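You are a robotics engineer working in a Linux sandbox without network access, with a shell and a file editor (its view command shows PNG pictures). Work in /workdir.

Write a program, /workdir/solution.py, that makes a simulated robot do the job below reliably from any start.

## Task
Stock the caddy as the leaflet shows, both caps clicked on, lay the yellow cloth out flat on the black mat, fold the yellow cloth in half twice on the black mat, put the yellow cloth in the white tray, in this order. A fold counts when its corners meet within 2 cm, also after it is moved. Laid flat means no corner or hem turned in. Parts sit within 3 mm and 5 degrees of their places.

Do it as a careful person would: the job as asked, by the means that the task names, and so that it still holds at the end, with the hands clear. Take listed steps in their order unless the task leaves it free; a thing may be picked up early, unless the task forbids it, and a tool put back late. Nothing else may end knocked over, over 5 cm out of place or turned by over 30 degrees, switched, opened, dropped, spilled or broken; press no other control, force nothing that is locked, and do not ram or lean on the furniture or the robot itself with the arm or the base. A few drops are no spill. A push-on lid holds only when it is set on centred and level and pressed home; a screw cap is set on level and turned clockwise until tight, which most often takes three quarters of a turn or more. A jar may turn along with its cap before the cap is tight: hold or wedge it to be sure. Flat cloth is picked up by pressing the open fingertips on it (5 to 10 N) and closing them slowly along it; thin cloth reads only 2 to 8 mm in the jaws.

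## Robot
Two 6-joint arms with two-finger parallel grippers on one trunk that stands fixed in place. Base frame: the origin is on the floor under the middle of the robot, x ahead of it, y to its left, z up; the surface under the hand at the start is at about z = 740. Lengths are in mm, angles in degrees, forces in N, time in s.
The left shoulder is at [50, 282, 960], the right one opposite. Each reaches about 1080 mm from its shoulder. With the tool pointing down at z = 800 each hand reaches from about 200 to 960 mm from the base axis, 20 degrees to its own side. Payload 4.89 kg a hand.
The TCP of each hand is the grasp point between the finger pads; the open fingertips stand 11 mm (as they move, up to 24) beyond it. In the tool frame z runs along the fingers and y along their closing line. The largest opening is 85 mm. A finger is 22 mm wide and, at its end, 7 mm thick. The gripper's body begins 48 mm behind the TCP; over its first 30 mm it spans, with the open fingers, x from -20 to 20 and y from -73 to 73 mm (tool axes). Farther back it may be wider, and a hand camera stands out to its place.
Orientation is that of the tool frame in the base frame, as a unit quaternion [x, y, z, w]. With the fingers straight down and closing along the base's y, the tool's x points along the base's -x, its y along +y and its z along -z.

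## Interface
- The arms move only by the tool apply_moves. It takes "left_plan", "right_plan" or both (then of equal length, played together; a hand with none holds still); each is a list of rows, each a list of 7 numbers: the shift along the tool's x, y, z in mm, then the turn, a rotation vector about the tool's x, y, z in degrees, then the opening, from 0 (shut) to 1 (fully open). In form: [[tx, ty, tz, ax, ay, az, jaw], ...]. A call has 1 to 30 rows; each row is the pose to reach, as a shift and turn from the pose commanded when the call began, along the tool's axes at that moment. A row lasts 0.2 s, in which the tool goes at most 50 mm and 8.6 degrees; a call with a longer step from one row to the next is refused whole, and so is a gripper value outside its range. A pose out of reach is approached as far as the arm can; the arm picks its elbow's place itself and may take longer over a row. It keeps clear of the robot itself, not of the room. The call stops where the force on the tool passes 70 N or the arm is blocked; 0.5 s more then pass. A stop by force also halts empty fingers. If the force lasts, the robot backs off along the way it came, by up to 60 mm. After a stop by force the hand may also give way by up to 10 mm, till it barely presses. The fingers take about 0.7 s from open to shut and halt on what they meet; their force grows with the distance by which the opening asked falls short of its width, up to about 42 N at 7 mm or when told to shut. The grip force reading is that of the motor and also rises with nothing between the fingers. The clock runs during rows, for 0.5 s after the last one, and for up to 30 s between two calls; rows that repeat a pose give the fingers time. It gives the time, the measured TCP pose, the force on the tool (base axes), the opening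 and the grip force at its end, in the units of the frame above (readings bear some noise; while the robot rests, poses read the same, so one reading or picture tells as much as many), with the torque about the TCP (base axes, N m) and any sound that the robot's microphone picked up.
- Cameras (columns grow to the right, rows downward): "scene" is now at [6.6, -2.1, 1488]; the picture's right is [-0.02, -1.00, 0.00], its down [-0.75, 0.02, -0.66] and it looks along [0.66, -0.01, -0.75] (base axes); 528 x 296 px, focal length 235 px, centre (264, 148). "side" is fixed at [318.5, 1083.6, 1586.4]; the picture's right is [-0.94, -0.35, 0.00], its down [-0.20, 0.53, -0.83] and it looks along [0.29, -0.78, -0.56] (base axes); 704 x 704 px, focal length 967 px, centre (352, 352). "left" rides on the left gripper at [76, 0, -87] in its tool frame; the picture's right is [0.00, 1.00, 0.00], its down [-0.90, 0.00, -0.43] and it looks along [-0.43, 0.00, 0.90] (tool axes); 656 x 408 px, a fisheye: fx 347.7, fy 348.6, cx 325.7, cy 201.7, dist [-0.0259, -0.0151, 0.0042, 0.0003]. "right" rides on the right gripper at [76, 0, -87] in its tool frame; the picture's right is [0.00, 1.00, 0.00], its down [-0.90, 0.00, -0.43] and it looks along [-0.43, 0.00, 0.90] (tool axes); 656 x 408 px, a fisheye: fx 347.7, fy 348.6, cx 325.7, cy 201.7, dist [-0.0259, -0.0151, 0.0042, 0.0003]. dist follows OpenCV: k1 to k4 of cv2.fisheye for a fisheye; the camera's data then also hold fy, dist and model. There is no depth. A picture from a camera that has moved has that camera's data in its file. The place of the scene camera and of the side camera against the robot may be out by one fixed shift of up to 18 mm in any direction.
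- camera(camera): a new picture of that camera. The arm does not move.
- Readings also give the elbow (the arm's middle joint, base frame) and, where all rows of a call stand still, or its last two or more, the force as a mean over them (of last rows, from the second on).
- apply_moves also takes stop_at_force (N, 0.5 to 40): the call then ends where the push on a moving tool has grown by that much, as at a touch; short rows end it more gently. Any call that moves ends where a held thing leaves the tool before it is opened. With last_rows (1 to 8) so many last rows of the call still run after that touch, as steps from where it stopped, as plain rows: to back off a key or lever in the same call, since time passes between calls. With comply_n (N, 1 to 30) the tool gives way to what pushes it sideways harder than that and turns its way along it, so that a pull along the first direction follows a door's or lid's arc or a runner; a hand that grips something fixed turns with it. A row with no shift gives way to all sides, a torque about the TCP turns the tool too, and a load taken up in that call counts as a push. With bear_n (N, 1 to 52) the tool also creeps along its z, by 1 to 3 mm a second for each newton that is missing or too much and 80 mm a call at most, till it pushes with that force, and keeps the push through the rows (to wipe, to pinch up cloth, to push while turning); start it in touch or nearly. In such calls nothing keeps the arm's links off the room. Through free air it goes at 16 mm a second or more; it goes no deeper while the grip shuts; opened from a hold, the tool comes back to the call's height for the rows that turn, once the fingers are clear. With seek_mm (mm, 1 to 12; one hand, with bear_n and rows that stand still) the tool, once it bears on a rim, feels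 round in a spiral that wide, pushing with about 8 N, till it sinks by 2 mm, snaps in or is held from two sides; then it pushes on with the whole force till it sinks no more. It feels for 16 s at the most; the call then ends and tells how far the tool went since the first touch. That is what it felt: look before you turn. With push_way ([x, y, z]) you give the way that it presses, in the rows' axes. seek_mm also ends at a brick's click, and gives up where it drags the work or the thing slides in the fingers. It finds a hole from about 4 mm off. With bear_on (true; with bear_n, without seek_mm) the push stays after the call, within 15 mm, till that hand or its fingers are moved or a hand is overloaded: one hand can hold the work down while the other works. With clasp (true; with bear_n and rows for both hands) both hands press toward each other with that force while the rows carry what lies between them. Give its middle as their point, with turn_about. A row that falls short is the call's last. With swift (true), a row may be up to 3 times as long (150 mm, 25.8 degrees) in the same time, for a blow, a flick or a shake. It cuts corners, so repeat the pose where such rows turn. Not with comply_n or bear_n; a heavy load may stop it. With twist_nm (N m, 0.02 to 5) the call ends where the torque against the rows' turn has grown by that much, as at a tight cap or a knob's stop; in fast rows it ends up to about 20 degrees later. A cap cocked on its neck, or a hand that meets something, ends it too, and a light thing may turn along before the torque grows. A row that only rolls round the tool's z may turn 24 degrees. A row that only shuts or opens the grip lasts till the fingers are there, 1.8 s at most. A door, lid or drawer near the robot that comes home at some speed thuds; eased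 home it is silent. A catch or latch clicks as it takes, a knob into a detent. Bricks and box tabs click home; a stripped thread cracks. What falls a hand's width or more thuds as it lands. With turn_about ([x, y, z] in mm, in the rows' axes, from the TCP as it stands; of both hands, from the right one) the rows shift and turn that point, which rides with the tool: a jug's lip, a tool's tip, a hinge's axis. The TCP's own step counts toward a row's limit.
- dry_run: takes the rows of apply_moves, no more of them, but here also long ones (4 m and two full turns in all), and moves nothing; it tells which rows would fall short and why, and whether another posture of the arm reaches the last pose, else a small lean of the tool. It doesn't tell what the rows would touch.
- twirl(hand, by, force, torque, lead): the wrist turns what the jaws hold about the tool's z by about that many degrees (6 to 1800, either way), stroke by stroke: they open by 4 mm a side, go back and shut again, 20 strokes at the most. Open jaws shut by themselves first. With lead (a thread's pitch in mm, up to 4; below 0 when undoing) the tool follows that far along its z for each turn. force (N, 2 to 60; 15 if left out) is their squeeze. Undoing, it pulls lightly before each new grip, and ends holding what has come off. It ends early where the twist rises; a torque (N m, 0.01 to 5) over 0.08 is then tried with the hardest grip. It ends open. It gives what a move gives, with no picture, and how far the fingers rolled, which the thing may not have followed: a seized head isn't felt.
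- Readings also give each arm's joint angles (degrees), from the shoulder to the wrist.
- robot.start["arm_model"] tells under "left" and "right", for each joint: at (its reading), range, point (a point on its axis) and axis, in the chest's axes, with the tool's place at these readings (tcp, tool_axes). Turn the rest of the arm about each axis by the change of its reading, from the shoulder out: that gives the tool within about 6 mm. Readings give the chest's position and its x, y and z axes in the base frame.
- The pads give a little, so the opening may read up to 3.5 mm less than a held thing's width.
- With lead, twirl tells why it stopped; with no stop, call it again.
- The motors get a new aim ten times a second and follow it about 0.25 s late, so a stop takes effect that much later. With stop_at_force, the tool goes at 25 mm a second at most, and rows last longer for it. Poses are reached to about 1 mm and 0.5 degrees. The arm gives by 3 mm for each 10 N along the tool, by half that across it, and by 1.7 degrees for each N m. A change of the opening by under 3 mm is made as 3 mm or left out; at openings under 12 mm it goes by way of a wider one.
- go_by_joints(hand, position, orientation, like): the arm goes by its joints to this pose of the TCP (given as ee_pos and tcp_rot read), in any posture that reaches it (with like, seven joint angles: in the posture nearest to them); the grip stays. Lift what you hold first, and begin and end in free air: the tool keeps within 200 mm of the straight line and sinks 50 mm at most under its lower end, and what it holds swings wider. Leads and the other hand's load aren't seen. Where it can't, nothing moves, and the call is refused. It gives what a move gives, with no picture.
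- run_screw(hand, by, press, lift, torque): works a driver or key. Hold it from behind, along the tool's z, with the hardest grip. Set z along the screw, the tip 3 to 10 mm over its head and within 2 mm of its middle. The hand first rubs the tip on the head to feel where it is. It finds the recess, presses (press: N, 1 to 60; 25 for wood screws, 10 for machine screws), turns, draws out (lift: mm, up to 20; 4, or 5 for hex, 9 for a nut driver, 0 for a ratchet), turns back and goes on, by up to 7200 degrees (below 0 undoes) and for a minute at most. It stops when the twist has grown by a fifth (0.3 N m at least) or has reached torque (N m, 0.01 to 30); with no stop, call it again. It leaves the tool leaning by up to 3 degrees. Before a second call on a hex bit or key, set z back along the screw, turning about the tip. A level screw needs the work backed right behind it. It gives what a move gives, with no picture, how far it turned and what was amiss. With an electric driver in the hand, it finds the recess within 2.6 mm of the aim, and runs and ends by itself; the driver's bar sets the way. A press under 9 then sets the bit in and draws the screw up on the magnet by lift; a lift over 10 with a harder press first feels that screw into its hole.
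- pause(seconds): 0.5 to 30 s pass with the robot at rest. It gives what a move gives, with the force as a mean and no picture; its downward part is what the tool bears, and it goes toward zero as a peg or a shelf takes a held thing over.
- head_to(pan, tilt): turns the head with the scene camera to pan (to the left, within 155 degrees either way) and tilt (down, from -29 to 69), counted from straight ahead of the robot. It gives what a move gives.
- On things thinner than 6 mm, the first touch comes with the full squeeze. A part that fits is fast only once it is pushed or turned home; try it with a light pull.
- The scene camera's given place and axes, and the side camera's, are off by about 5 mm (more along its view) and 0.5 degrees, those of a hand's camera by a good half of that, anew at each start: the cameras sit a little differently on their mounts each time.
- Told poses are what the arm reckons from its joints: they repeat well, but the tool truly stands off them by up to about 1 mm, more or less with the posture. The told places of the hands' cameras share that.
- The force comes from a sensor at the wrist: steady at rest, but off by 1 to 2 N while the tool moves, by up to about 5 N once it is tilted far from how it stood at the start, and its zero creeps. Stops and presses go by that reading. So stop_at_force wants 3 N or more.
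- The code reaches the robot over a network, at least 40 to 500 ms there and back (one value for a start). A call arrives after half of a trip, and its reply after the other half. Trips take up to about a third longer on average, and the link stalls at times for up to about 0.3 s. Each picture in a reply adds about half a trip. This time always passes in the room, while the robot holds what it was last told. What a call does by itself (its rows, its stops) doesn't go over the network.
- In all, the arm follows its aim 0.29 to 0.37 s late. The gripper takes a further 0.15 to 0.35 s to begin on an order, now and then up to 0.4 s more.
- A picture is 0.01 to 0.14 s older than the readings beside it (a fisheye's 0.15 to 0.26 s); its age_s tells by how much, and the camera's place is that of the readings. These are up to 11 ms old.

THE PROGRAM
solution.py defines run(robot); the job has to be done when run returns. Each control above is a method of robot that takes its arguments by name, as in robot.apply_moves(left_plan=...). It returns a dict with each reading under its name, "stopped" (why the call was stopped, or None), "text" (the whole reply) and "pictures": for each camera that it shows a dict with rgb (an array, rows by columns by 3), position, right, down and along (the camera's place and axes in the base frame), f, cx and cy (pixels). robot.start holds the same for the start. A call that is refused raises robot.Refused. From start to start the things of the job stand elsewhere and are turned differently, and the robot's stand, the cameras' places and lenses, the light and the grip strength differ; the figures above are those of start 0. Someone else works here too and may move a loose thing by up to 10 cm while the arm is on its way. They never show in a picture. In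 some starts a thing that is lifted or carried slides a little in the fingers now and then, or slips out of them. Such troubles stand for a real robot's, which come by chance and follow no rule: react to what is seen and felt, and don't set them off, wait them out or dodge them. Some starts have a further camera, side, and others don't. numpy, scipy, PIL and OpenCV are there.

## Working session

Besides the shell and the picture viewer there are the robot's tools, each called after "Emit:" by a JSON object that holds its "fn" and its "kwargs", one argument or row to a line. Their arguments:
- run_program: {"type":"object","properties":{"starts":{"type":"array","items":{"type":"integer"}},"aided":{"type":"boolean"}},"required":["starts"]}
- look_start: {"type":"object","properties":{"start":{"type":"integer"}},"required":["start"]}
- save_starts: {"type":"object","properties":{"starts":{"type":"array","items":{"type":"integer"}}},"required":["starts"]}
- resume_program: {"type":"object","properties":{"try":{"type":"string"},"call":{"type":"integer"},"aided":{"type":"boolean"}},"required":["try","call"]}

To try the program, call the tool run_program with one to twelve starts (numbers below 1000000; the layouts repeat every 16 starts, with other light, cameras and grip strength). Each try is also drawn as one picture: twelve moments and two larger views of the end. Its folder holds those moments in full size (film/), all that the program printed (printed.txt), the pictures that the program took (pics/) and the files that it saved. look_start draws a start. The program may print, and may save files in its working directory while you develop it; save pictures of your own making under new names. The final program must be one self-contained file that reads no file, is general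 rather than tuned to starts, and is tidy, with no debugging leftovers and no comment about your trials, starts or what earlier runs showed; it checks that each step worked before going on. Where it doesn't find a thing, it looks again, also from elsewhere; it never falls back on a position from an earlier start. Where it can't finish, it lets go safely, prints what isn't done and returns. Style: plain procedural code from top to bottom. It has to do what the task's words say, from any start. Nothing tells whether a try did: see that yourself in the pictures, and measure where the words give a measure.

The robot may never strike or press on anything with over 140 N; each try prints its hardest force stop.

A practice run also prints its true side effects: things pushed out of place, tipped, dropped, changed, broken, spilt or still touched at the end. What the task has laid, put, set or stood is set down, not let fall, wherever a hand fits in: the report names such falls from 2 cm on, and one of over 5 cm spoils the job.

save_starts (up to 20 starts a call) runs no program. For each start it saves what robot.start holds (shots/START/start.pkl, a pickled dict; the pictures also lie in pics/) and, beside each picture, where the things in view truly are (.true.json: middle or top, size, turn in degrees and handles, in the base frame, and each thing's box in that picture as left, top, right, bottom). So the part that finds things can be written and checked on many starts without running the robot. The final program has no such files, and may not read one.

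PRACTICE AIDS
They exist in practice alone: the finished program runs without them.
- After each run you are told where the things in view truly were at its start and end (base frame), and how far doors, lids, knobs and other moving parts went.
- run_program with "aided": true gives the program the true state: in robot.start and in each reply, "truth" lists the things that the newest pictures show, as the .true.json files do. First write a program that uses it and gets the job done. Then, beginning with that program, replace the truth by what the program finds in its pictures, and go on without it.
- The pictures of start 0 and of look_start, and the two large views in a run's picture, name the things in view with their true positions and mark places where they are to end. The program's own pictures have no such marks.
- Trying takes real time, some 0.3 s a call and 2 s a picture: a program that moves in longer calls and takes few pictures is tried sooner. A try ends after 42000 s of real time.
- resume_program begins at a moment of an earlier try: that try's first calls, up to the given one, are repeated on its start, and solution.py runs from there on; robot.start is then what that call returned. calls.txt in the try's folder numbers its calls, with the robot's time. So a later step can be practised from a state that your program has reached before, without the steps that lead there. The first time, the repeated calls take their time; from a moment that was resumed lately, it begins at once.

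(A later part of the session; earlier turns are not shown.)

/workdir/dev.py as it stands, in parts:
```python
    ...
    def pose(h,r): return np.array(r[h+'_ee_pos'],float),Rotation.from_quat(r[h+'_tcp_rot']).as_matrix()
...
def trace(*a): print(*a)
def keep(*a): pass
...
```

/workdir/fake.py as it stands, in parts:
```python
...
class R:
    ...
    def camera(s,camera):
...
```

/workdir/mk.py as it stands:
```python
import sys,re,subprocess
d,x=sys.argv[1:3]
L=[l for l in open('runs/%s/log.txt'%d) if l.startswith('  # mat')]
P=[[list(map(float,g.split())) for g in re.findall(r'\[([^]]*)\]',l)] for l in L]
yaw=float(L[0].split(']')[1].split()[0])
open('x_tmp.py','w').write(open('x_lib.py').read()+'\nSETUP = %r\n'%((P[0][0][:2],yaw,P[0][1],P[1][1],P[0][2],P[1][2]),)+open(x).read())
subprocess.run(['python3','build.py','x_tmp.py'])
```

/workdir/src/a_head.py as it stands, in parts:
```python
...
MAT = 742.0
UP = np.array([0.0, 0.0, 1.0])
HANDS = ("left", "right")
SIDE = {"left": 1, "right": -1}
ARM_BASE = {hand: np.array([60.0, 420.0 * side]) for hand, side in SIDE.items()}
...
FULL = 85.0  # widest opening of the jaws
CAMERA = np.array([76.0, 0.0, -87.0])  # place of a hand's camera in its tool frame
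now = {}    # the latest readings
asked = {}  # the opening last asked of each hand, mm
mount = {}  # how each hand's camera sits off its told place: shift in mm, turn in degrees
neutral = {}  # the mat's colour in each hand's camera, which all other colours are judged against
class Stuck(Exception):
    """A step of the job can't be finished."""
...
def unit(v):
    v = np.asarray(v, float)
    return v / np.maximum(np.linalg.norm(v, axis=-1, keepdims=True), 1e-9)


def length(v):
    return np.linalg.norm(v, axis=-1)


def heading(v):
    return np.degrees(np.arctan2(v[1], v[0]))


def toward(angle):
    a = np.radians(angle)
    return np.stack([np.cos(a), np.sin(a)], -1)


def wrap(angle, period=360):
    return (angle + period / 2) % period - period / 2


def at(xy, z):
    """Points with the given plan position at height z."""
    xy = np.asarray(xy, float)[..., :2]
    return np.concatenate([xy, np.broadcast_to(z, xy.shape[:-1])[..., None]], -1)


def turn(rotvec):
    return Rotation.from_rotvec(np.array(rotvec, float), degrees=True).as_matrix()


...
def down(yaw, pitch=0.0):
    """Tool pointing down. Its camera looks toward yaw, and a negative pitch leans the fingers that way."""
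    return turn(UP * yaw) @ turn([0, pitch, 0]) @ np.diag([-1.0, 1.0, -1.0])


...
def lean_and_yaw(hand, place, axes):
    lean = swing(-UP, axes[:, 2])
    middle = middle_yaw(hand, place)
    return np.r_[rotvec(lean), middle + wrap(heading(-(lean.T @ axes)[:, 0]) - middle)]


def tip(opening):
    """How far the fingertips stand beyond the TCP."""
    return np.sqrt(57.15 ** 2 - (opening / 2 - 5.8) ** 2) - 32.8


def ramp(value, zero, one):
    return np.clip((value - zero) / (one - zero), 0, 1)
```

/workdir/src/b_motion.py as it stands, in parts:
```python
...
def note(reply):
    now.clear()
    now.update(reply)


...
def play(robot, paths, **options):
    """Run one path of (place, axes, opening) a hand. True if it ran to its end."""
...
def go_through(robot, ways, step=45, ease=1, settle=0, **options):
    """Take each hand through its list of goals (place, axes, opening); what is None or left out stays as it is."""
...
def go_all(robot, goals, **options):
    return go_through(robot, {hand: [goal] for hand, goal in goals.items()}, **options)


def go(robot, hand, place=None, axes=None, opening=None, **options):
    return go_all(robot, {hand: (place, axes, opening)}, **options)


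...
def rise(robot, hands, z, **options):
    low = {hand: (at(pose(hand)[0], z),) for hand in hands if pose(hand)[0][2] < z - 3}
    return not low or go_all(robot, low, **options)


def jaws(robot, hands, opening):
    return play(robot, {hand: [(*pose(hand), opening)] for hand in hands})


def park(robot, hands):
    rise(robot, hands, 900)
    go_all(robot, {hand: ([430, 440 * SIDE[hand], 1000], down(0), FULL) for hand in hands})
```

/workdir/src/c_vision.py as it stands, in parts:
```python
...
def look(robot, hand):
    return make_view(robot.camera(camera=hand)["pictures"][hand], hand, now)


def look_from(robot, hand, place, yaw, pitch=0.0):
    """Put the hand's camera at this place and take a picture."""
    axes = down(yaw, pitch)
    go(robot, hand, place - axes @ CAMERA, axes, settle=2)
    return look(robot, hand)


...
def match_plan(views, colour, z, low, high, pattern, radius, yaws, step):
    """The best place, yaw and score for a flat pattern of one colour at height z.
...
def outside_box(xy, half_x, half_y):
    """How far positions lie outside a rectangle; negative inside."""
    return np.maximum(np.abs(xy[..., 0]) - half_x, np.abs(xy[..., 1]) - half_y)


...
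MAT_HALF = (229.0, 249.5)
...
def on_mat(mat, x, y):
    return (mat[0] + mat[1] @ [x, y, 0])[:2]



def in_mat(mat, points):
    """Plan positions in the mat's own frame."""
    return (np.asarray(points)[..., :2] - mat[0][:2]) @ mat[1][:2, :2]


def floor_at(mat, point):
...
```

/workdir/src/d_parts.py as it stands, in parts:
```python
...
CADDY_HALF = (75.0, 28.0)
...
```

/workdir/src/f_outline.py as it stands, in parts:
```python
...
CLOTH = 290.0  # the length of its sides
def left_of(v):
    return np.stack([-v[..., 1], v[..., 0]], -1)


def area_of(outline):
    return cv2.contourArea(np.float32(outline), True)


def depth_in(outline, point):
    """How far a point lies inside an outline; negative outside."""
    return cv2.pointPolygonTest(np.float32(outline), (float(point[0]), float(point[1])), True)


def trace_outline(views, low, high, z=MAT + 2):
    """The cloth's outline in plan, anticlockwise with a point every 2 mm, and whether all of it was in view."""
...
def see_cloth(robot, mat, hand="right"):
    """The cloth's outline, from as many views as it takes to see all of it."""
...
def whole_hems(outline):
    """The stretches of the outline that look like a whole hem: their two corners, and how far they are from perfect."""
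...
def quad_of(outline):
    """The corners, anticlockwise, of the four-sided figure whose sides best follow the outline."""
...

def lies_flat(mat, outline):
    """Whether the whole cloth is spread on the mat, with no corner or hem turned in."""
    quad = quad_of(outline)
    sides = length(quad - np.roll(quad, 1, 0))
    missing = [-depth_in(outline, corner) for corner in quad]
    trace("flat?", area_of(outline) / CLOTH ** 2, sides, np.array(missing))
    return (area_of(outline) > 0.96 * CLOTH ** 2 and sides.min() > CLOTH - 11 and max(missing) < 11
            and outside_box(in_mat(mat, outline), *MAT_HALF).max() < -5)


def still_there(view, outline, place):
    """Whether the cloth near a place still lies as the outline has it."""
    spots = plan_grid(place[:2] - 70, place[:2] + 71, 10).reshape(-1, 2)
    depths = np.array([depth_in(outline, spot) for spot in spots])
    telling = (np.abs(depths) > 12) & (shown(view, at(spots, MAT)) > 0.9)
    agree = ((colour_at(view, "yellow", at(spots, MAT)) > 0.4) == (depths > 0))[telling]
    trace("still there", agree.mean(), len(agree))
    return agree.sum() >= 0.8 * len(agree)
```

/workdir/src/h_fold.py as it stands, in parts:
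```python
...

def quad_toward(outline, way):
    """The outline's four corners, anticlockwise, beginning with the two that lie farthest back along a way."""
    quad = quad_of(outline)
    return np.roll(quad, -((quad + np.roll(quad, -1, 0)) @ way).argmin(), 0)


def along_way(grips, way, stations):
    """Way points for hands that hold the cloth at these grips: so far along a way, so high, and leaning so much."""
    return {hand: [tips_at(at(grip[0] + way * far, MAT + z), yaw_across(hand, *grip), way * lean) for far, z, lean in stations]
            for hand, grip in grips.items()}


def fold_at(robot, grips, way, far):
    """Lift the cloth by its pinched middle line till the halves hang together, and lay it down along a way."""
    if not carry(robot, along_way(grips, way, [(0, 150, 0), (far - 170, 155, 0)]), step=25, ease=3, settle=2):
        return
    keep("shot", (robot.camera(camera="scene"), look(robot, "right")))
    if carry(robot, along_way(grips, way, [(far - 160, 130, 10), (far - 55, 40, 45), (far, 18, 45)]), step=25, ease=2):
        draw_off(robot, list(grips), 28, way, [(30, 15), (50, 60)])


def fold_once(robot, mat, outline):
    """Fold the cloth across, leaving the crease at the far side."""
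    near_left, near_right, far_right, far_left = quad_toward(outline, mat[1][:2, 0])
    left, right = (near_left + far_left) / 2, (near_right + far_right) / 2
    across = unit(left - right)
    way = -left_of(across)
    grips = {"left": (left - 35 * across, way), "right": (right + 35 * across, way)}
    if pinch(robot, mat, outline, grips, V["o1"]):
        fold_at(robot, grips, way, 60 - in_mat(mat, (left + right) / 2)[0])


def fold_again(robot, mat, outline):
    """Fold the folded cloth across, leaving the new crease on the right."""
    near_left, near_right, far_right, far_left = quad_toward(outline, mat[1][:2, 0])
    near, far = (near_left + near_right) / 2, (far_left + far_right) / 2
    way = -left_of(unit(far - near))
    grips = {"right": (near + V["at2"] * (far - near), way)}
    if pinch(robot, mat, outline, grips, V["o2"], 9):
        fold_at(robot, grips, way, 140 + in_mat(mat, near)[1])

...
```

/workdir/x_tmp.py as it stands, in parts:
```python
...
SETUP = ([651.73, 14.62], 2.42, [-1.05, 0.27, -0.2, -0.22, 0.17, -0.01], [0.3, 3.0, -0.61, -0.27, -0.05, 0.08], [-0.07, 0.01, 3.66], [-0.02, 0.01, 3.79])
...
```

View /workdir/v/a.png

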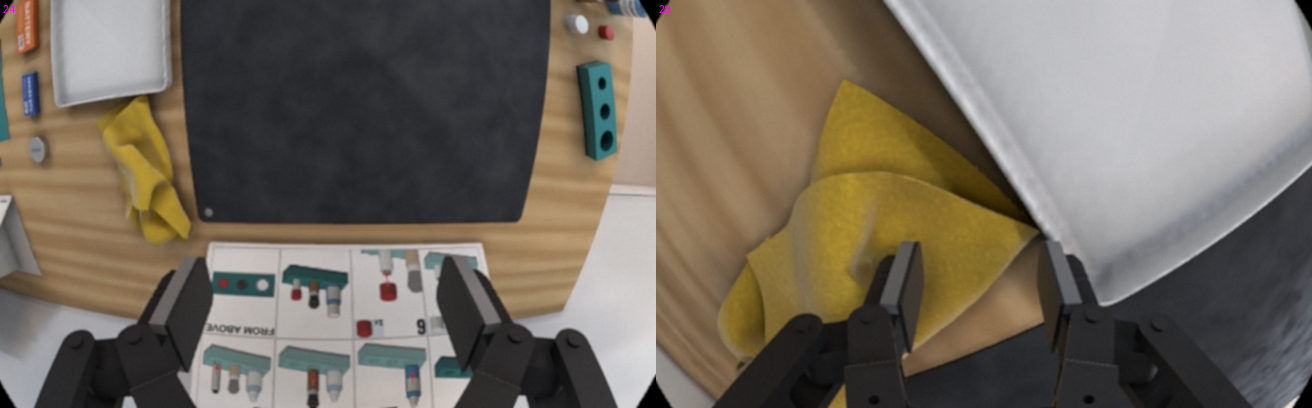

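```bash
cd /workdir && mkdir -p src_old2 && cp src/*.py src_old2/ && python3 - <<'E'
s=open('src/a_head.py').read()
s=s.replace('''def tip(opening):''','''def overreach(hand, place, pointing=-UP):
    """By how much a place of the TCP, with the fingers pointing this way, is out of reach."""
    return length(place - 265 * (pointing + UP) - at(ARM_BASE[hand], 670)) - 912


def tip(opening):''')
open('src/a_head.py','w').write(s)
s=open('src/c_vision.py').read()
s=s.replace('''    """Put the hand's camera at this place and take a picture."""
    axes = down(yaw, pitch)
    go(robot, hand, place - axes @ CAMERA, axes, settle=2)
''','''    """Put the hand's camera at this place, or as near as it reaches, and take a picture."""
    axes = down(yaw, pitch)
    place = place - axes @ CAMERA
    while overreach(hand, place, axes[:, 2]) > 0:
        place = place + 10 * at(unit(ARM_BASE[hand] - place[:2]), 0)
    go(robot, hand, place, axes, settle=2)
''').replace("\n\n\n\ndef in_mat","\n\n\ndef in_mat")
open('src/c_vision.py','w').write(s)
s=open('src/f_outline.py').read()
a=s.index('def lies_flat'); b=s.index('def still_there')
s=s[:a]+'''def quad_toward(outline, way):
    """The outline's four corners, anticlockwise, beginning with the two that lie farthest back along a way."""
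    quad = quad_of(outline)
    return np.roll(quad, -((quad + np.roll(quad, -1, 0)) @ way).argmin(), 0)


def sides_of(quad):
    return length(np.roll(quad, -1, 0) - quad)


def nearest_on(outline, point):
    return outline[length(outline - point).argmin()]


def turned_in(outline):
    """Where corners and hems fall short of the outline's four-sided figure: how far, the place, and the way outward."""
    quad, flaws = quad_of(outline), []
    for a, b in zip(quad, np.roll(quad, -1, 0)):
        flaws.append((-depth_in(outline, a), a, unit(a - quad.mean(0))))
        worst = min(np.linspace(a, b, 21)[4:-4], key=lambda point: depth_in(outline, point))
        flaws.append((-depth_in(outline, worst), worst, left_of(unit(a - b))))
    trace("flat?", area_of(outline) / CLOTH ** 2, sides_of(quad), np.array([flaw[0] for flaw in flaws[1::2]]), np.array([flaw[0] for flaw in flaws[::2]]))
    return [flaw for flaw in flaws if flaw[0] > 8.5]


def on_the_mat(mat, outline):
    return outside_box(in_mat(mat, outline), *MAT_HALF).max() < -3


def lies_flat(outline):
    """Whether the whole cloth is spread out, with no corner or hem turned in."""
    return area_of(outline) > 0.96 * CLOTH ** 2 and sides_of(quad_of(outline)).min() > CLOTH - 10 and not turned_in(outline)


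def lies_folded(outline, folds):
    """Whether the outline is that of the cloth folded in half so often. Layers that are askew make it too large."""
    quad = quad_of(outline)
    halves = CLOTH / 2 + 3
    surplus = np.sort(sides_of(quad)) - [halves, halves, *[CLOTH if folds == 1 else halves] * 2]
    ragged = max(abs(depth_in(quad, point)) for point in outline)
    blunt = max(-depth_in(outline, corner) for corner in quad)
    trace("folded?", folds, surplus, ragged, blunt)
    return -12 < surplus.min() and surplus.max() < 14 and ragged < 12 and blunt < 16


'''+s[b:]
open('src/f_outline.py','w').write(s)
E
cat > src/g_handle.py <<'E'


# ---------------------------------------------------------------- handling the cloth

TRAY_HALF = 102.5
TRAY_RIM = 764.0
BITE = 32.0  # how much of a hem is gathered into the jaws


def tray_pattern(xy):
    out = outside_box(xy, TRAY_HALF, TRAY_HALF)
    return np.where((out > -30) & (out < 12), -np.sign(out), 0)


def find_tray(robot, mat):
    """The middle of the tray's rim, and its axes."""
    for x, y in ((-70, -365), (-130, -440), (20, -300)):
        spot = on_mat(mat, x, y)
        for _ in range(2):
            rise(robot, ["right"], 900)
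            view = look_from(robot, "right", at(spot, 1120), 0, 22)
            before = spot
            spot, yaw, score = match_plan([view], "white", TRAY_RIM, spot - 280, spot + 280, tray_pattern, 170, range(-44, 46, 2), 3)
            trace("tray", spot, yaw, score)
            if score < 0.5:
                break
            if length(spot - before) < 50:
                return at(spot, TRAY_RIM), turn(UP * yaw)
    raise Stuck("the white tray was not found")


def off_caddy(room, points):
    return outside_box(in_mat(room["caddy"], points), *CADDY_HALF)


def awkwardness(room, hand, points):
    """How far points lie out of a hand's reach, off the table or too near to what stands on it."""
    x, y = in_mat(room["mat"], points).T
    off_rim = np.abs(outside_box(in_mat(room["tray"], points), TRAY_HALF, TRAY_HALF))
    limits = [overreach(hand, at(points, 840)), -MAT_HALF[0] + 12 - x, x - np.where(y > -330, 220, 300), -480 - y,
              4 * (30 - off_rim), 4 * (60 - off_caddy(room, points))]
    return np.maximum(limits, 0).sum(0)


def fingertips(hand):
    place, axes = pose(hand)
    return place + axes[:, 2] * tip(0)


def tips_at(point, yaw, lean=(0.0, 0.0)):
    """The pose with the shut fingertips at a point and the hand leaning toward lean, whose length is in degrees."""
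    axes = turn(at(left_of(np.asarray(lean, float)), 0)) @ down(yaw)
    return point - axes[:, 2] * tip(0), axes


def grip_at(room, anchor, outward, liked=50):
    """A way to set the fingers on the cloth: the inner one at anchor, the outer one outward of it, and the yaw."""
    yaw = liked + wrap(heading(outward) + 90 - liked, 180)
    room_for_camera = [off_caddy(room, anchor + 20 * outward + side * CAMERA[0] * toward(yaw)) for side in (-1, 1)]
    return anchor, outward, yaw + 180 * (room_for_camera[0] < min(35, room_for_camera[1]))


def stance(grip, opening, z, drop):
    """The goal that has the inner fingertip over the grip's anchor at height z, and the outer one lower by drop."""
    anchor, outward, yaw = grip
    axes = tips_at(np.zeros(3), yaw, outward * np.degrees(drop / max(opening + 7, 23)))[1]
    return at(anchor, z) - axes[:, 2] * tip(opening) + axes[:, 1] * np.sign(axes[:2, 1] @ outward) * opening / 2, axes, opening


def hover(robot, grips, opening, drop):
    """Bring the fingers down to just over the cloth. True if nothing was in the way."""
    high = 900 if any(length(pose(hand)[0][:2] - grip[0]) > 90 for hand, grip in grips.items()) else 830
    rise(robot, grips, high)
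    ways = {hand: [stance(grip, opening, z, drop) for z in (high - 25, high - 35, MAT + 50)] for hand, grip in grips.items()}
    if not go_through(robot, ways, settle=1):
        return False
    go_all(robot, {hand: stance(grip, opening, MAT + 12, drop) for hand, grip in grips.items()}, step=5, stop_at_force=6)
    return all(pose(hand)[0][2] - tip(opening) < MAT + 18 for hand in grips)


def work_fingers(robot, grips, openings, drop):
    """Press the fingers on the cloth and take them through these openings, while the inner ones stay in their places."""
    first = openings[0]
    play(robot, {hand: [(*pose(hand), first)] * 9 for hand in grips}, bear_n=7)
    levels = {hand: pose(hand)[0][2] - stance(grip, first, 0, drop)[0][2] for hand, grip in grips.items()}
    trace("levels", np.array(list(levels.values())) - MAT)
    play(robot, {hand: [stance(grip, opening, levels[hand], drop) for opening in openings] for hand, grip in grips.items()}, bear_n=7)


def has_cloth(hand):
    return asked[hand] == 0 and now[hand + "_width"] > 0.4


def pinch(robot, outline, grips, bite=BITE, drop=0.5):
    """Gather the cloth between each anchor and the edge into the jaws. True if all hands then hold it."""
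    todo, opening = grips, bite + 10
    for _ in range(2):
        if not hover(robot, todo, opening, drop):
            return False
        if todo is grips and not all(still_there(look(robot, hand), outline, grip[0]) for hand, grip in grips.items()):
            return False
        work_fingers(robot, todo, [*np.linspace(opening, 12, int(opening / 6)), 0, 0, 0, 0], drop)
        go_all(robot, {hand: (pose(hand)[0] + 12 * UP,) for hand in todo}, step=5)
        keep("shot", [look(robot, hand) for hand in todo])
        todo = {hand: (anchor - 8 * outward, outward, yaw) for hand, (anchor, outward, yaw) in todo.items() if not has_cloth(hand)}
        opening += 12
        if not todo:
            break
    return all(has_cloth(hand) for hand in grips)


def iron(robot, grips, widest):
    """Hold the cloth with the inner fingers and smooth it outward with the outer ones."""
    if hover(robot, grips, 12, -1.3):
        work_fingers(robot, grips, np.linspace(12, widest, int(widest / 6)), -1.3)
    rise(robot, grips, 830)
    keep("shot", [look(robot, hand) for hand in grips])


def carry(robot, ways, **options):
    """Take the cloth through way points. True if the hands got there and still hold it."""
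    return go_through(robot, ways, **options) and all(has_cloth(hand) for hand in ways)


def draw_off(robot, hands, opening):
    """Open the fingers and draw them back along their length."""
    jaws(robot, hands, opening)
    back = {hand: pose(hand)[0] - 40 * pose(hand)[1][:, 2] for hand in hands}
    go_through(robot, {hand: [(place,), (at(place, 850),)] for hand, place in back.items()}, step=15)


def leave_cloth(robot, mat, hands):
    """Bring whatever cloth these hands hold down to the table, open them and lift them clear."""
    holding = [hand for hand in hands if has_cloth(hand)]
    if holding:
        over_table = {hand: pose(hand)[0] + mat[1][:, 0] * max(0, -195 - in_mat(mat, fingertips(hand))[0]) for hand in holding}
        go_all(robot, {hand: (at(place, min(place[2], 860)),) for hand, place in over_table.items()}, ease=2)
        go_all(robot, {hand: (at(place, min(place[2], 790)),) for hand, place in over_table.items()}, step=5, stop_at_force=5)
    if any(asked[hand] == 0 for hand in hands):
        jaws(robot, hands, 50)
    rise(robot, hands, 900, step=30)
E
cat > src/h_spread.py <<'E'


# ---------------------------------------------------------------- laying the cloth out

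def middle_for_cloth(mat, caddy):
    """Where on the mat to lay the cloth: in easy reach of both hands and well away from the caddy."""
    caddy_y = in_mat(mat, [on_mat(caddy, x, 0) for x in (-CADDY_HALF[0], CADDY_HALF[0])])[:, 1].min()
    return np.clip(635 - mat[0][0], -55, 40), np.clip(caddy_y - 250, -70, -30)


def tip_grip(room, outline, point, bite, liked=50):
    inward = unit(outline[length(outline - point) < 50].mean(0) - point)
    if depth_in(outline, point + 25 * inward) < 5:
        inward = unit(outline.mean(0) - point)
    return grip_at(room, point + bite * inward, -inward, liked)


def take_tip(robot, room, outline, hand, merit, liked=50):
    """Pinch the cloth at that point of its outline which has the most merit and is not awkward to get at."""
    awkward = awkwardness(room, hand, outline)
    best = (merit - 3 * awkward).argmax()
    trace("tip", in_mat(room["mat"], outline[best]), awkward[best])
    return awkward[best] < 25 and pinch(robot, outline, {hand: tip_grip(room, outline, outline[best], V["tip"], liked)}, V["tip"])


def take_outermost(robot, room, outline, attempt):
    """Pinch one of the cloth's outermost tips with the right hand; another one at each attempt."""
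    merit = length(outline - outline.mean(0))
    for _ in range(attempt % 3):
        merit[length(outline - outline[(merit - 3 * awkwardness(room, "right", outline)).argmax()]) < 40] -= 150
    return take_tip(robot, room, outline, "right", merit)


def lay_train(robot, mat):
    """Let the cloth hang from the right hand and drag it across the mat, so that it trails out straight."""
    far, near = on_mat(mat, 165, 50), on_mat(mat, -255, -200)
    lean = -45 * unit(far - ARM_BASE["right"])
    lift = [(at(pose("right")[0], 930) + at(lean, 0),), tips_at(at(on_mat(mat, 60, -120), MAT + 390), 60, lean), tips_at(at(far, MAT + 370), 60, lean)]
    drag = [tips_at(at((far + near) / 2, MAT + 130), 60), tips_at(at(near, MAT + 45), 60)]
    return carry(robot, {"right": lift}, step=35, ease=5, settle=2) and carry(robot, {"right": drag}, ease=2)


def take_trailing_corner(robot, room, hand, spot, merit_of, liked):
    """While the other hand holds the cloth, look at a spot on the mat and pinch the best point of the outline."""
    mat = room["mat"]
    view = look_from(robot, hand, at(on_mat(mat, *spot), 1130), 0, 12)
    outline, _ = trace_outline([view], mat[0][:2] - [220, 300], mat[0][:2] + [280, 280])
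    keep("outline", ([view], outline))
    if outline is None:
        return False
    apart = length(outline - fingertips(HANDS[hand == "left"])[:2])
    return apart.max() > 210 and take_tip(robot, room, outline, hand, merit_of(outline, apart) - 1e4 * (apart < 200), liked)


def between_hands(room, span, x, z, lean=0.0):
    """Poses of both hands, side by side over the mat and leaning toward the robot."""
    mat, yaw = room["mat"], heading(room["mat"][1][:, 0])
    return {hand: tips_at(at(on_mat(mat, x, room["middle"][1] + side * span / 2), MAT + z), yaw + 90, -lean * toward(yaw))
            for hand, side in SIDE.items()}


def span_now():
    return length(fingertips("left") - fingertips("right"))


def carry_between(robot, room, stations, span=None, **options):
    poses = [between_hands(room, span or span_now(), *station) for station in stations]
    return carry(robot, {hand: [both[hand] for both in poses] for hand in HANDS}, **options)


def hang_between(robot, room, widest):
    """Lift the cloth by both hands, swing it round till it hangs across the mat, and draw it out."""
    left, right = fingertips("left"), fingertips("right")
    first, last = heading(left - right), heading(room["mat"][1][:, 1])
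    yaws = {hand: lean_and_yaw(hand, *pose(hand))[3] for hand in HANDS}
    ways = {hand: [] for hand in HANDS}
    for share, z in ((0, 70), (0.25, 180), (0.5, 250), (0.75, 300), (1, 320)):
        middle = (1 - share) * (left + right)[:2] / 2 + share * on_mat(room["mat"], *room["middle"])
        across = toward(first + share * wrap(last - first)) * (span_now() / 2 - 8 * np.sin(np.pi * share))
        for hand, side in SIDE.items():
            ways[hand].append(tips_at(at(middle + side * across, MAT + z), (1 - share) * yaws[hand] + share * last))
    if not carry(robot, ways, step=35, ease=4):
        return False
    if span_now() < widest - 10:
        carry_between(robot, room, [(room["middle"][0], 320)], widest, step=3, stop_at_force=3)
    keep("shot", robot.camera(camera="scene"))
    return all(has_cloth(hand) for hand in HANDS)


def lay_down(robot, room):
    """Lay the hanging cloth down toward the robot, and sweep the hem that was held out flat."""
    near, far = room["middle"][0] - CLOTH / 2, room["middle"][0] + CLOTH / 2
    if carry_between(robot, room, [(far + 45, 310, 20), (far + 45, 280, 20), (near + 80, 45), (near + 30, 7)], ease=3):
        jaws(robot, HANDS, 50)
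        sweep = [room["mat"][1] @ step for step in ((0, 0, -3), (-65, 0, -3), (-80, 0, 30))]
        go_through(robot, {hand: [(pose(hand)[0] + step,) for step in sweep] for hand in HANDS}, step=12)


def open_out(robot, room):
    """From the right hand's hold on any part of the cloth, get hold of two neighbouring corners and lay it down.

    What trails farthest behind one hand is a corner. What trails farthest behind a line drawn through a corner
    is a neighbour of that corner.
    """
    def behind_hand(outline, apart):
        return apart

    def behind_line(outline, apart):
        return in_mat(room["mat"], outline)[:, 0] - np.maximum(apart - CLOTH, 0)

    if not (lay_train(robot, room["mat"]) and take_trailing_corner(robot, room, "left", (0, 0), behind_hand, 30)
            and hang_between(robot, room, 300)
            and carry_between(robot, room, [(170, 310, 20), (170, 260, 20), (-90, 100), (-190, 60)], ease=3)):
        return
    leave_cloth(robot, room["mat"], ["right"])
    if take_trailing_corner(robot, room, "right", (10, -70), behind_line, 90) and hang_between(robot, room, CLOTH - 40):
        lay_down(robot, room)


def hem_grips(room, outline, left, right, outward, margins=(14, 14), likes=None):
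    """Grips for both hands on the hem between two corners."""
    along = unit(left - right)
    points = left - margins[0] * along, right + margins[1] * along
    return {hand: grip_at(room, nearest_on(outline, point) - BITE * outward, outward, liked)
            for hand, point, liked in zip(HANDS, points, likes or [heading(along)] * 2)}


def handy(room, grips):
    return all(awkwardness(room, hand, grip[0] + 20 * grip[1]) == 0 for hand, grip in grips.items())


def best_hem(room, outline):
    """Grips on the hem that promises most. The far one is liked best, for laying by it turns what is tucked under up."""
    if area_of(outline) > 0.88 * CLOTH ** 2:
        quad = quad_of(outline)
        short = [max(0, -depth_in(outline, corner)) for corner in quad]
        hems = [(quad[k - 1], quad[k], 1.3 * short[k - 1], 1.3 * short[k], (short[k - 1] + short[k]) / 80) for k in range(4)]
    else:
        hems = [(a["place"], b["place"], 0, 0, flaw) for a, b, flaw in whole_hems(outline)]
    choices = []
    for a, b, short_a, short_b, flaw in hems:
        outward = left_of(unit(a - b))
        for left, right, shorts in ((a, b, (short_a, short_b)), (b, a, (short_b, short_a))):
            grips = hem_grips(room, outline, left, right, outward, np.clip(shorts, 15, 45))
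            if -5 < heading(left - right) < 130 and handy(room, grips):
                choices.append((flaw - 0.5 * outward[0], grips))
    trace("hems", [round(float(hem[-1]), 2) for hem in hems], [round(float(choice[0]), 2) for choice in choices])
    return min(choices, key=lambda choice: choice[0])[1] if choices else None


def iron_out(robot, room, flaws):
    """Smooth out corners and hems that are turned in on top."""
    for short, place, outward in flaws:
        hand = min(HANDS, key=lambda hand: length(place - ARM_BASE[hand]))
        if awkwardness(room, hand, place - 15 * outward) == 0:
            park(robot, [other for other in HANDS if other != hand])
            iron(robot, {hand: grip_at(room, place - (2 * short + 28) * outward, outward)}, min(2 * short + 32, 84))


def spread_cloth(robot, room, outline):
    """Work on the cloth till it lies flat on the mat, ready to be folded. Gives its outline."""
    mat = room["mat"]
    starts = lays = ironings = 0
    for _ in range(40):
        if lies_flat(outline) and on_the_mat(mat, outline) and plan_first_fold(room, outline):
            return outline
        flaws = turned_in(outline) if area_of(outline) > 0.88 * CLOTH ** 2 else []
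        grips = best_hem(room, outline) if area_of(outline) > 0.4 * CLOTH ** 2 and lays < 5 else None
        if flaws and ironings == 0:
            trace("DO iron")
            iron_out(robot, room, flaws)
            ironings += 1
        elif grips:
            trace("DO hem")
            if pinch(robot, outline, grips) and hang_between(robot, room, 0):
                lay_down(robot, room)
            lays, ironings = lays + 1, 0
        else:
            trace("DO open")
            if take_outermost(robot, room, outline, starts):
                open_out(robot, room)
            starts, lays, ironings = starts + 1, 0, 0
        outline = stand_back(robot, mat)
    raise Stuck("the cloth could not be laid out flat")


def stand_back(robot, mat):
    """Let go of the cloth and see how it lies."""
    leave_cloth(robot, mat, HANDS)
    park(robot, ["left"])
    return see_cloth(robot, mat)
E
rm src/g_spread.py src/h_fold.py
cat > src/i_fold.py <<'E'


# ---------------------------------------------------------------- folding the cloth and putting it away

def plan_fold(room, outline, way, margins, likes, swapped=False):
    """For a fold along a way: where the hands take the hem that lies farthest back, and where they let it go."""
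    back_left, back_right, front_right, front_left = quad_toward(outline, way)
    way = unit(front_left + front_right - back_left - back_right)
    order = 1 if swapped else -1
    grips = hem_grips(room, outline, *[back_left, back_right][::order], -way, margins, likes)
    ends = hem_grips(room, outline, *[front_left, front_right][::order], way, margins, likes)
    trace("plan", [float(awkwardness(room, h, g[h][0] + 20 * g[h][1]).round()) for g in (grips, ends) for h in HANDS])
    return (grips, ends) if handy(room, grips) and handy(room, ends) else None


def plan_first_fold(room, outline):
    """The left hem goes onto the right one. The far corner is for the hand that reaches it more easily."""
    return plan_fold(room, outline, -room["mat"][1][:2, 1], (V["in1"], V["in1"]), (0, 0), swapped=outline[:, 1].mean() > 0)


def plan_second_fold(room, outline):
    """The far end goes onto the near one."""
    return plan_fold(room, outline, -room["mat"][1][:2, 0], V["in2"], (-90, 90))


def fold(robot, outline, grips, ends, layers, leans):
    """Take a hem over in an arc, leaning the hands as far as they reach so that it isn't creased, and smooth it down."""
    if not pinch(robot, outline, grips, drop=1.2 * layers):
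        return
    ways = {}
    for hand, (end, way, yaw) in ends.items():
        start, end = grips[hand][0], end + V["over"] * way
        lean = next((lean for lean in leans if overreach(hand, at(end, MAT + 60), tips_at(np.zeros(3), 0, way * lean)[1][:, 2]) < -15), 0)
        low = 6 + 3 * layers + lean / 5
        ways[hand] = [tips_at(at((start + end - np.cos(a) * (end - start)) / 2, MAT + low + (80 - low) * np.sin(a)), yaw, way * lean * ramp(a, 0.8, 2.6))
                      for a in np.linspace(0.35, np.pi, 9)]
        trace("lean", hand, lean)
    if carry(robot, ways, step=25, ease=2, settle=1):
        keep("shot", [look(robot, hand) for hand in HANDS])
        draw_off(robot, HANDS, 24)
        iron(robot, {hand: (end - 30 * way, way, yaw) for hand, (end, way, yaw) in ends.items()}, 68)


def put_away(robot, room, outline):
    """Take the folded cloth by its last crease, turn it toward the tray and draw it over the rim."""
    tray = room["tray"] = find_tray(robot, room["mat"])
    quad = quad_toward(outline, -room["mat"][1][:2, 0])
    outward = left_of(unit(quad[0] - quad[1]))
    anchor, _, yaw = grip = grip_at(room, quad[:2].mean(0) - V["bite3"] * outward, outward, 90)
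    if not pinch(robot, outline, {"right": grip}, V["bite3"], 3):
        return
    middle, goal = quad.mean(0), tray[0][:2]
    way = toward(heading(goal - middle) + wrap(heading(tray[1][:, 0]) - heading(goal - middle), 90))
    swing_by = wrap(heading(way) - heading(outward))
    path = []
    for share in np.linspace(0, 1, 4):
        ahead = toward(heading(outward) + share * swing_by)
        path.append(tips_at(at(middle + (length(anchor - middle) + 10 + 30 * share) * ahead, MAT + 30), yaw + share * swing_by, 35 * ahead))
    path += [tips_at(at(goal + far * way, MAT + z), yaw + swing_by, 35 * way) for far, z in ((-130, 55), (-20, 52), (38, 28))]
    if carry(robot, {"right": path}, step=20, ease=3):
        keep("shot", look(robot, "right"))
        draw_off(robot, ["right"], 30)
        iron(robot, {"right": (goal + 5 * way, way, yaw + swing_by)}, 60)


def in_tray(tray, outline):
    return outside_box(in_mat(tray, outline), TRAY_HALF, TRAY_HALF).max() < -2


def fold_and_put_away(robot, mat, caddy):
    """Each step is judged by how the cloth lies after it. One that changed nothing is repeated; after a spoilt one all begins again."""
    room = dict(mat=mat, caddy=caddy, tray=find_tray(robot, mat), middle=middle_for_cloth(mat, caddy))
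    outline, folds = see_cloth(robot, mat), 0
    for _ in range(20):
        if folds == 0:
            outline = spread_cloth(robot, room, outline)
            trace("DO fold1")
            fold(robot, outline, *plan_first_fold(room, outline), 1, V["lean1"])
        elif folds == 1:
            trace("DO fold2")
            fold(robot, outline, *plan_second_fold(room, outline), 2, V["lean2"])
        else:
            trace("DO tray")
            put_away(robot, room, outline)
        outline = stand_back(robot, mat)
        if folds == 2 and lies_folded(outline, 2) and in_tray(room["tray"], outline):
            return
        if on_the_mat(mat, outline) and folds > 0 and lies_folded(outline, 2):
            folds = 2
        elif on_the_mat(mat, outline) and folds < 2 and lies_folded(outline, 1) and plan_second_fold(room, outline):
            folds = 1
        else:
            folds = 0
    raise Stuck("the cloth could not be folded and put in the tray")
E
cat > x_lib.py <<'E'
V = dict(tip=46, in1=14, in2=(26, 16), over=2, lean1=(40, 30, 20, 10), lean2=(55,), bite3=40)
def begin(robot, m, yaw, ml, mr, nl, nr):
    note(robot.start)
    for hand in HANDS:
        asked[hand] = min(now[hand + "_width"], FULL) if now[hand + "_width"] > 11 else 0
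    mount.update(left=np.array(ml), right=np.array(mr)); neutral.update(left=np.array(nl), right=np.array(nr))
    mat = [np.array([*m, 742.]), turn(UP * yaw)]
    T = {t["name"]: t for t in robot.camera(camera="scene")["truth"]}
    caddy = (np.array(T["cleaning caddy"]["centre"]), turn(UP * T["cleaning caddy"]["yaw"]))
    t = T["white tray"]
    return dict(mat=mat, caddy=caddy, tray=(np.array(t.get("top", t.get("centre"))), turn(UP * wrap(t["yaw"], 90))), middle=middle_for_cloth(mat, caddy))

def truth(robot, cam="right"):
    T = {t["name"]: t for t in robot.camera(camera=cam)["truth"]}
    return np.array(T["yellow cloth"]["own_corners"]) if "yellow cloth" in T else None
E
cat > x_e1.py <<'E'
def run(robot):
    room = begin(robot, *SETUP); mat = room["mat"]
    o = see_cloth(robot, mat)
    fold(robot, o, *plan_first_fold(room, o), 1, V["lean1"])
    o = stand_back(robot, mat); lies_folded(o, 1)
    fold(robot, o, *plan_second_fold(room, o), 2, V["lean2"])
    o = stand_back(robot, mat); lies_folded(o, 2)
    put_away(robot, room, o)
    o = stand_back(robot, mat); lies_folded(o, 2)
E
python3 mk.py 026_start138 x_e1.py; cat fake.py
```

```text
1632 lines
# kinematic stand-in: catches crashes and refused rows only
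from dev import *
import dev,tr
class R:
    class Refused(Exception): pass
    def __init__(s,poly): s.r={k:v for k,v in tr.start(0).items() if k!='pictures'}; s.r['stopped']=None; s.pic=tr.start(0)['pictures']; s.poly=poly; s.n=0
    def apply_moves(s,**k):
        s.n+=1
        for h in HANDS:
            if h+'_plan' in k:
                P=np.array(k[h+'_plan']); assert len(P)<=30 and 0<=P[:,6].min() and P[:,6].max()<=1
                Q=np.vstack([np.zeros(7),P]); assert length(np.diff(Q[:,:3],axis=0)).max()<=50
                assert max(length(rotvec(turn(a[3:6]).T@turn(b[3:6]))) for a,b in zip(Q,Q[1:]))<=8.6
                p,a=pose(h,s.r); s.r[h+'_ee_pos']=p+a@P[-1,:3]; s.r[h+'_tcp_rot']=Rotation.from_matrix(a@turn(P[-1,3:6])).as_quat(); s.r[h+'_width']=max(P[-1,6]*85,2)
        return dict(s.r)
    def camera(s,camera):
        if camera not in HANDS: return {}
        v=dict(s.pic[camera]); p,a=pose(camera,s.r); v['position']=p+a@CAMERA
        v['right'],v['down'],v['along']=a@[0,1,0],a@unit([-.9,0,-.43]),a@unit([-.43,0,.9])
        U=plan_grid((0,0),(408,656),1)[...,::-1]; q=(U-[v['cx'],v['cy']])/[v['f'],v['fy']]; A=np.linspace(0,1.5,300); t=np.interp(length(q),A*np.polyval([*v['dist'][::-1],1],A**2),A)
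        d=np.concatenate([unit(q)*np.sin(t)[...,None],np.cos(t)[...,None]],-1)@np.array([v['right'],v['down'],v['along']])
        X=v['position']+d*((743-v['position'][2])/np.minimum(d[...,2:],-.01))
        W=np.full((1600,1400,3),(150,120,80),np.uint8); W[800-270:800+229,683-229:683+229]=45; W[800-487:800-282,502:707]=180
        cv2.fillPoly(W,[np.int32(np.array(s.poly)+[0,800])],(185,150,38))
        v['rgb']=sample(W,X[...,:2]+[0,800]); return {'pictures':{camera:v}}
def begin(poly):
    r=R(poly); note(r.r)
    for h in HANDS: asked[h]=85; mount[h]=np.zeros(6); neutral[h]=np.array([0,0,np.log(53)])
    return r,[np.array([683,-21,742.]),np.eye(3)]
if __name__=='__main__':
    dev.V={'in':44,'bite':24,'away':1,'off':[(0,60)],'o1':26,'o2':44,'at2':.4,'hang':0}; dev.trace=lambda *a:None
    sq=[(550,-210),(840,-210),(840,80),(550,80)]
    r,mat=begin(sq); fold_and_put_away(r,mat)
    o=see_cloth(r,mat); h=whole_hems(o); print([x[2] for x in h])
    for x in h[:3]: lay_by_hem(r,mat,o,*x[:2])
    r,mat=begin([(440,-50),(740,-150),(840,-50),(740,50)]); o=see_cloth(r,mat); take_tip(r,mat,o,0); open_out(r,mat)
```

Emit:
{"fn": "resume_program", "kwargs": {
  "try": "029_start138",
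  "call": 103,
  "aided": true
}}

```text
start 138: the program ran to its end; ended at 326 s after 86 calls; force stops 0; side effects: none; picture: runs/036_start138/film.png
truly, at the start (base frame, mm): cleaning caddy middle [627.0, 406.0, 756.0], turned -164.0 degrees; screen spray middle [761.0, 353.0, 792.0], turned 1.0 degrees; dusting brush middle [484.0, 330.0, 787.0], turned -70.0 degrees; swab tube middle [700.0, 296.0, 773.0], turned 176.0 degrees; spray cap middle [567.0, 301.0, 754.0], turned 152.0 degrees; swab tube top middle [476.0, 413.0, 750.0], turned 157.0 degrees; yellow cloth middle [932.0, -305.0, 765.0], its own corners [[919.0, -321.0, 742.0], [1030.0, -302.0, 742.0], [907.0, -366.0, 741.0], [839.0, -339.0, 741.0]], 19% lying open; black mat top [652.0, 14.0, 742.0], turned -88.0 degrees; white tray top [597.0, -354.0, 744.0], turned -88.0 degrees; white tray middle [597.0, -354.0, 752.0], turned -88.0 degrees; bit packet middle [675.0, -531.0, 748.0], turned -2.0 degrees; pick tin middle [770.0, -527.0, 748.0], turned -88.0 degrees; battery packet middle [555.0, -536.0, 748.0], turned 5.0 degrees; leaflet middle [1001.0, 31.0, 873.0], turned -86.0 degrees
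truly, at the end (base frame, mm): cleaning caddy middle [627.0, 406.0, 756.0], turned -164.0 degrees; screen spray middle [761.0, 353.0, 792.0], turned 1.0 degrees; dusting brush middle [484.0, 330.0, 787.0], turned -70.0 degrees; swab tube middle [700.0, 296.0, 773.0], turned 176.0 degrees; spray cap middle [567.0, 301.0, 754.0], turned 152.0 degrees; swab tube top middle [476.0, 413.0, 750.0], turned 157.0 degrees; yellow cloth middle [600.0, -364.0, 748.0], its own corners [[532.0, -290.0, 750.0], [534.0, -291.0, 748.0], [520.0, -311.0, 755.0], [537.0, -291.0, 753.0]], 27% lying open; black mat top [652.0, 14.0, 742.0], turned -88.0 degrees; white tray top [597.0, -354.0, 744.0], turned -88.0 degrees; leaflet middle [1001.0, 31.0, 873.0], turned -86.0 degrees
truly, parts that move: teal kit box inner wall turns from 90 (shut) to 0 (open) degrees: -0 at the start, -0 to -0 on the way, -0 at the end; teal kit box wall top turns from 90 (shut) to 0 (open) degrees: -0 at the start, -0 to -0 on the way, -0 at the end; teal kit box front wall turns from 90 (shut) to 0 (open) degrees: -0 at the start, -0 to -0 on the way, -0 at the end
```

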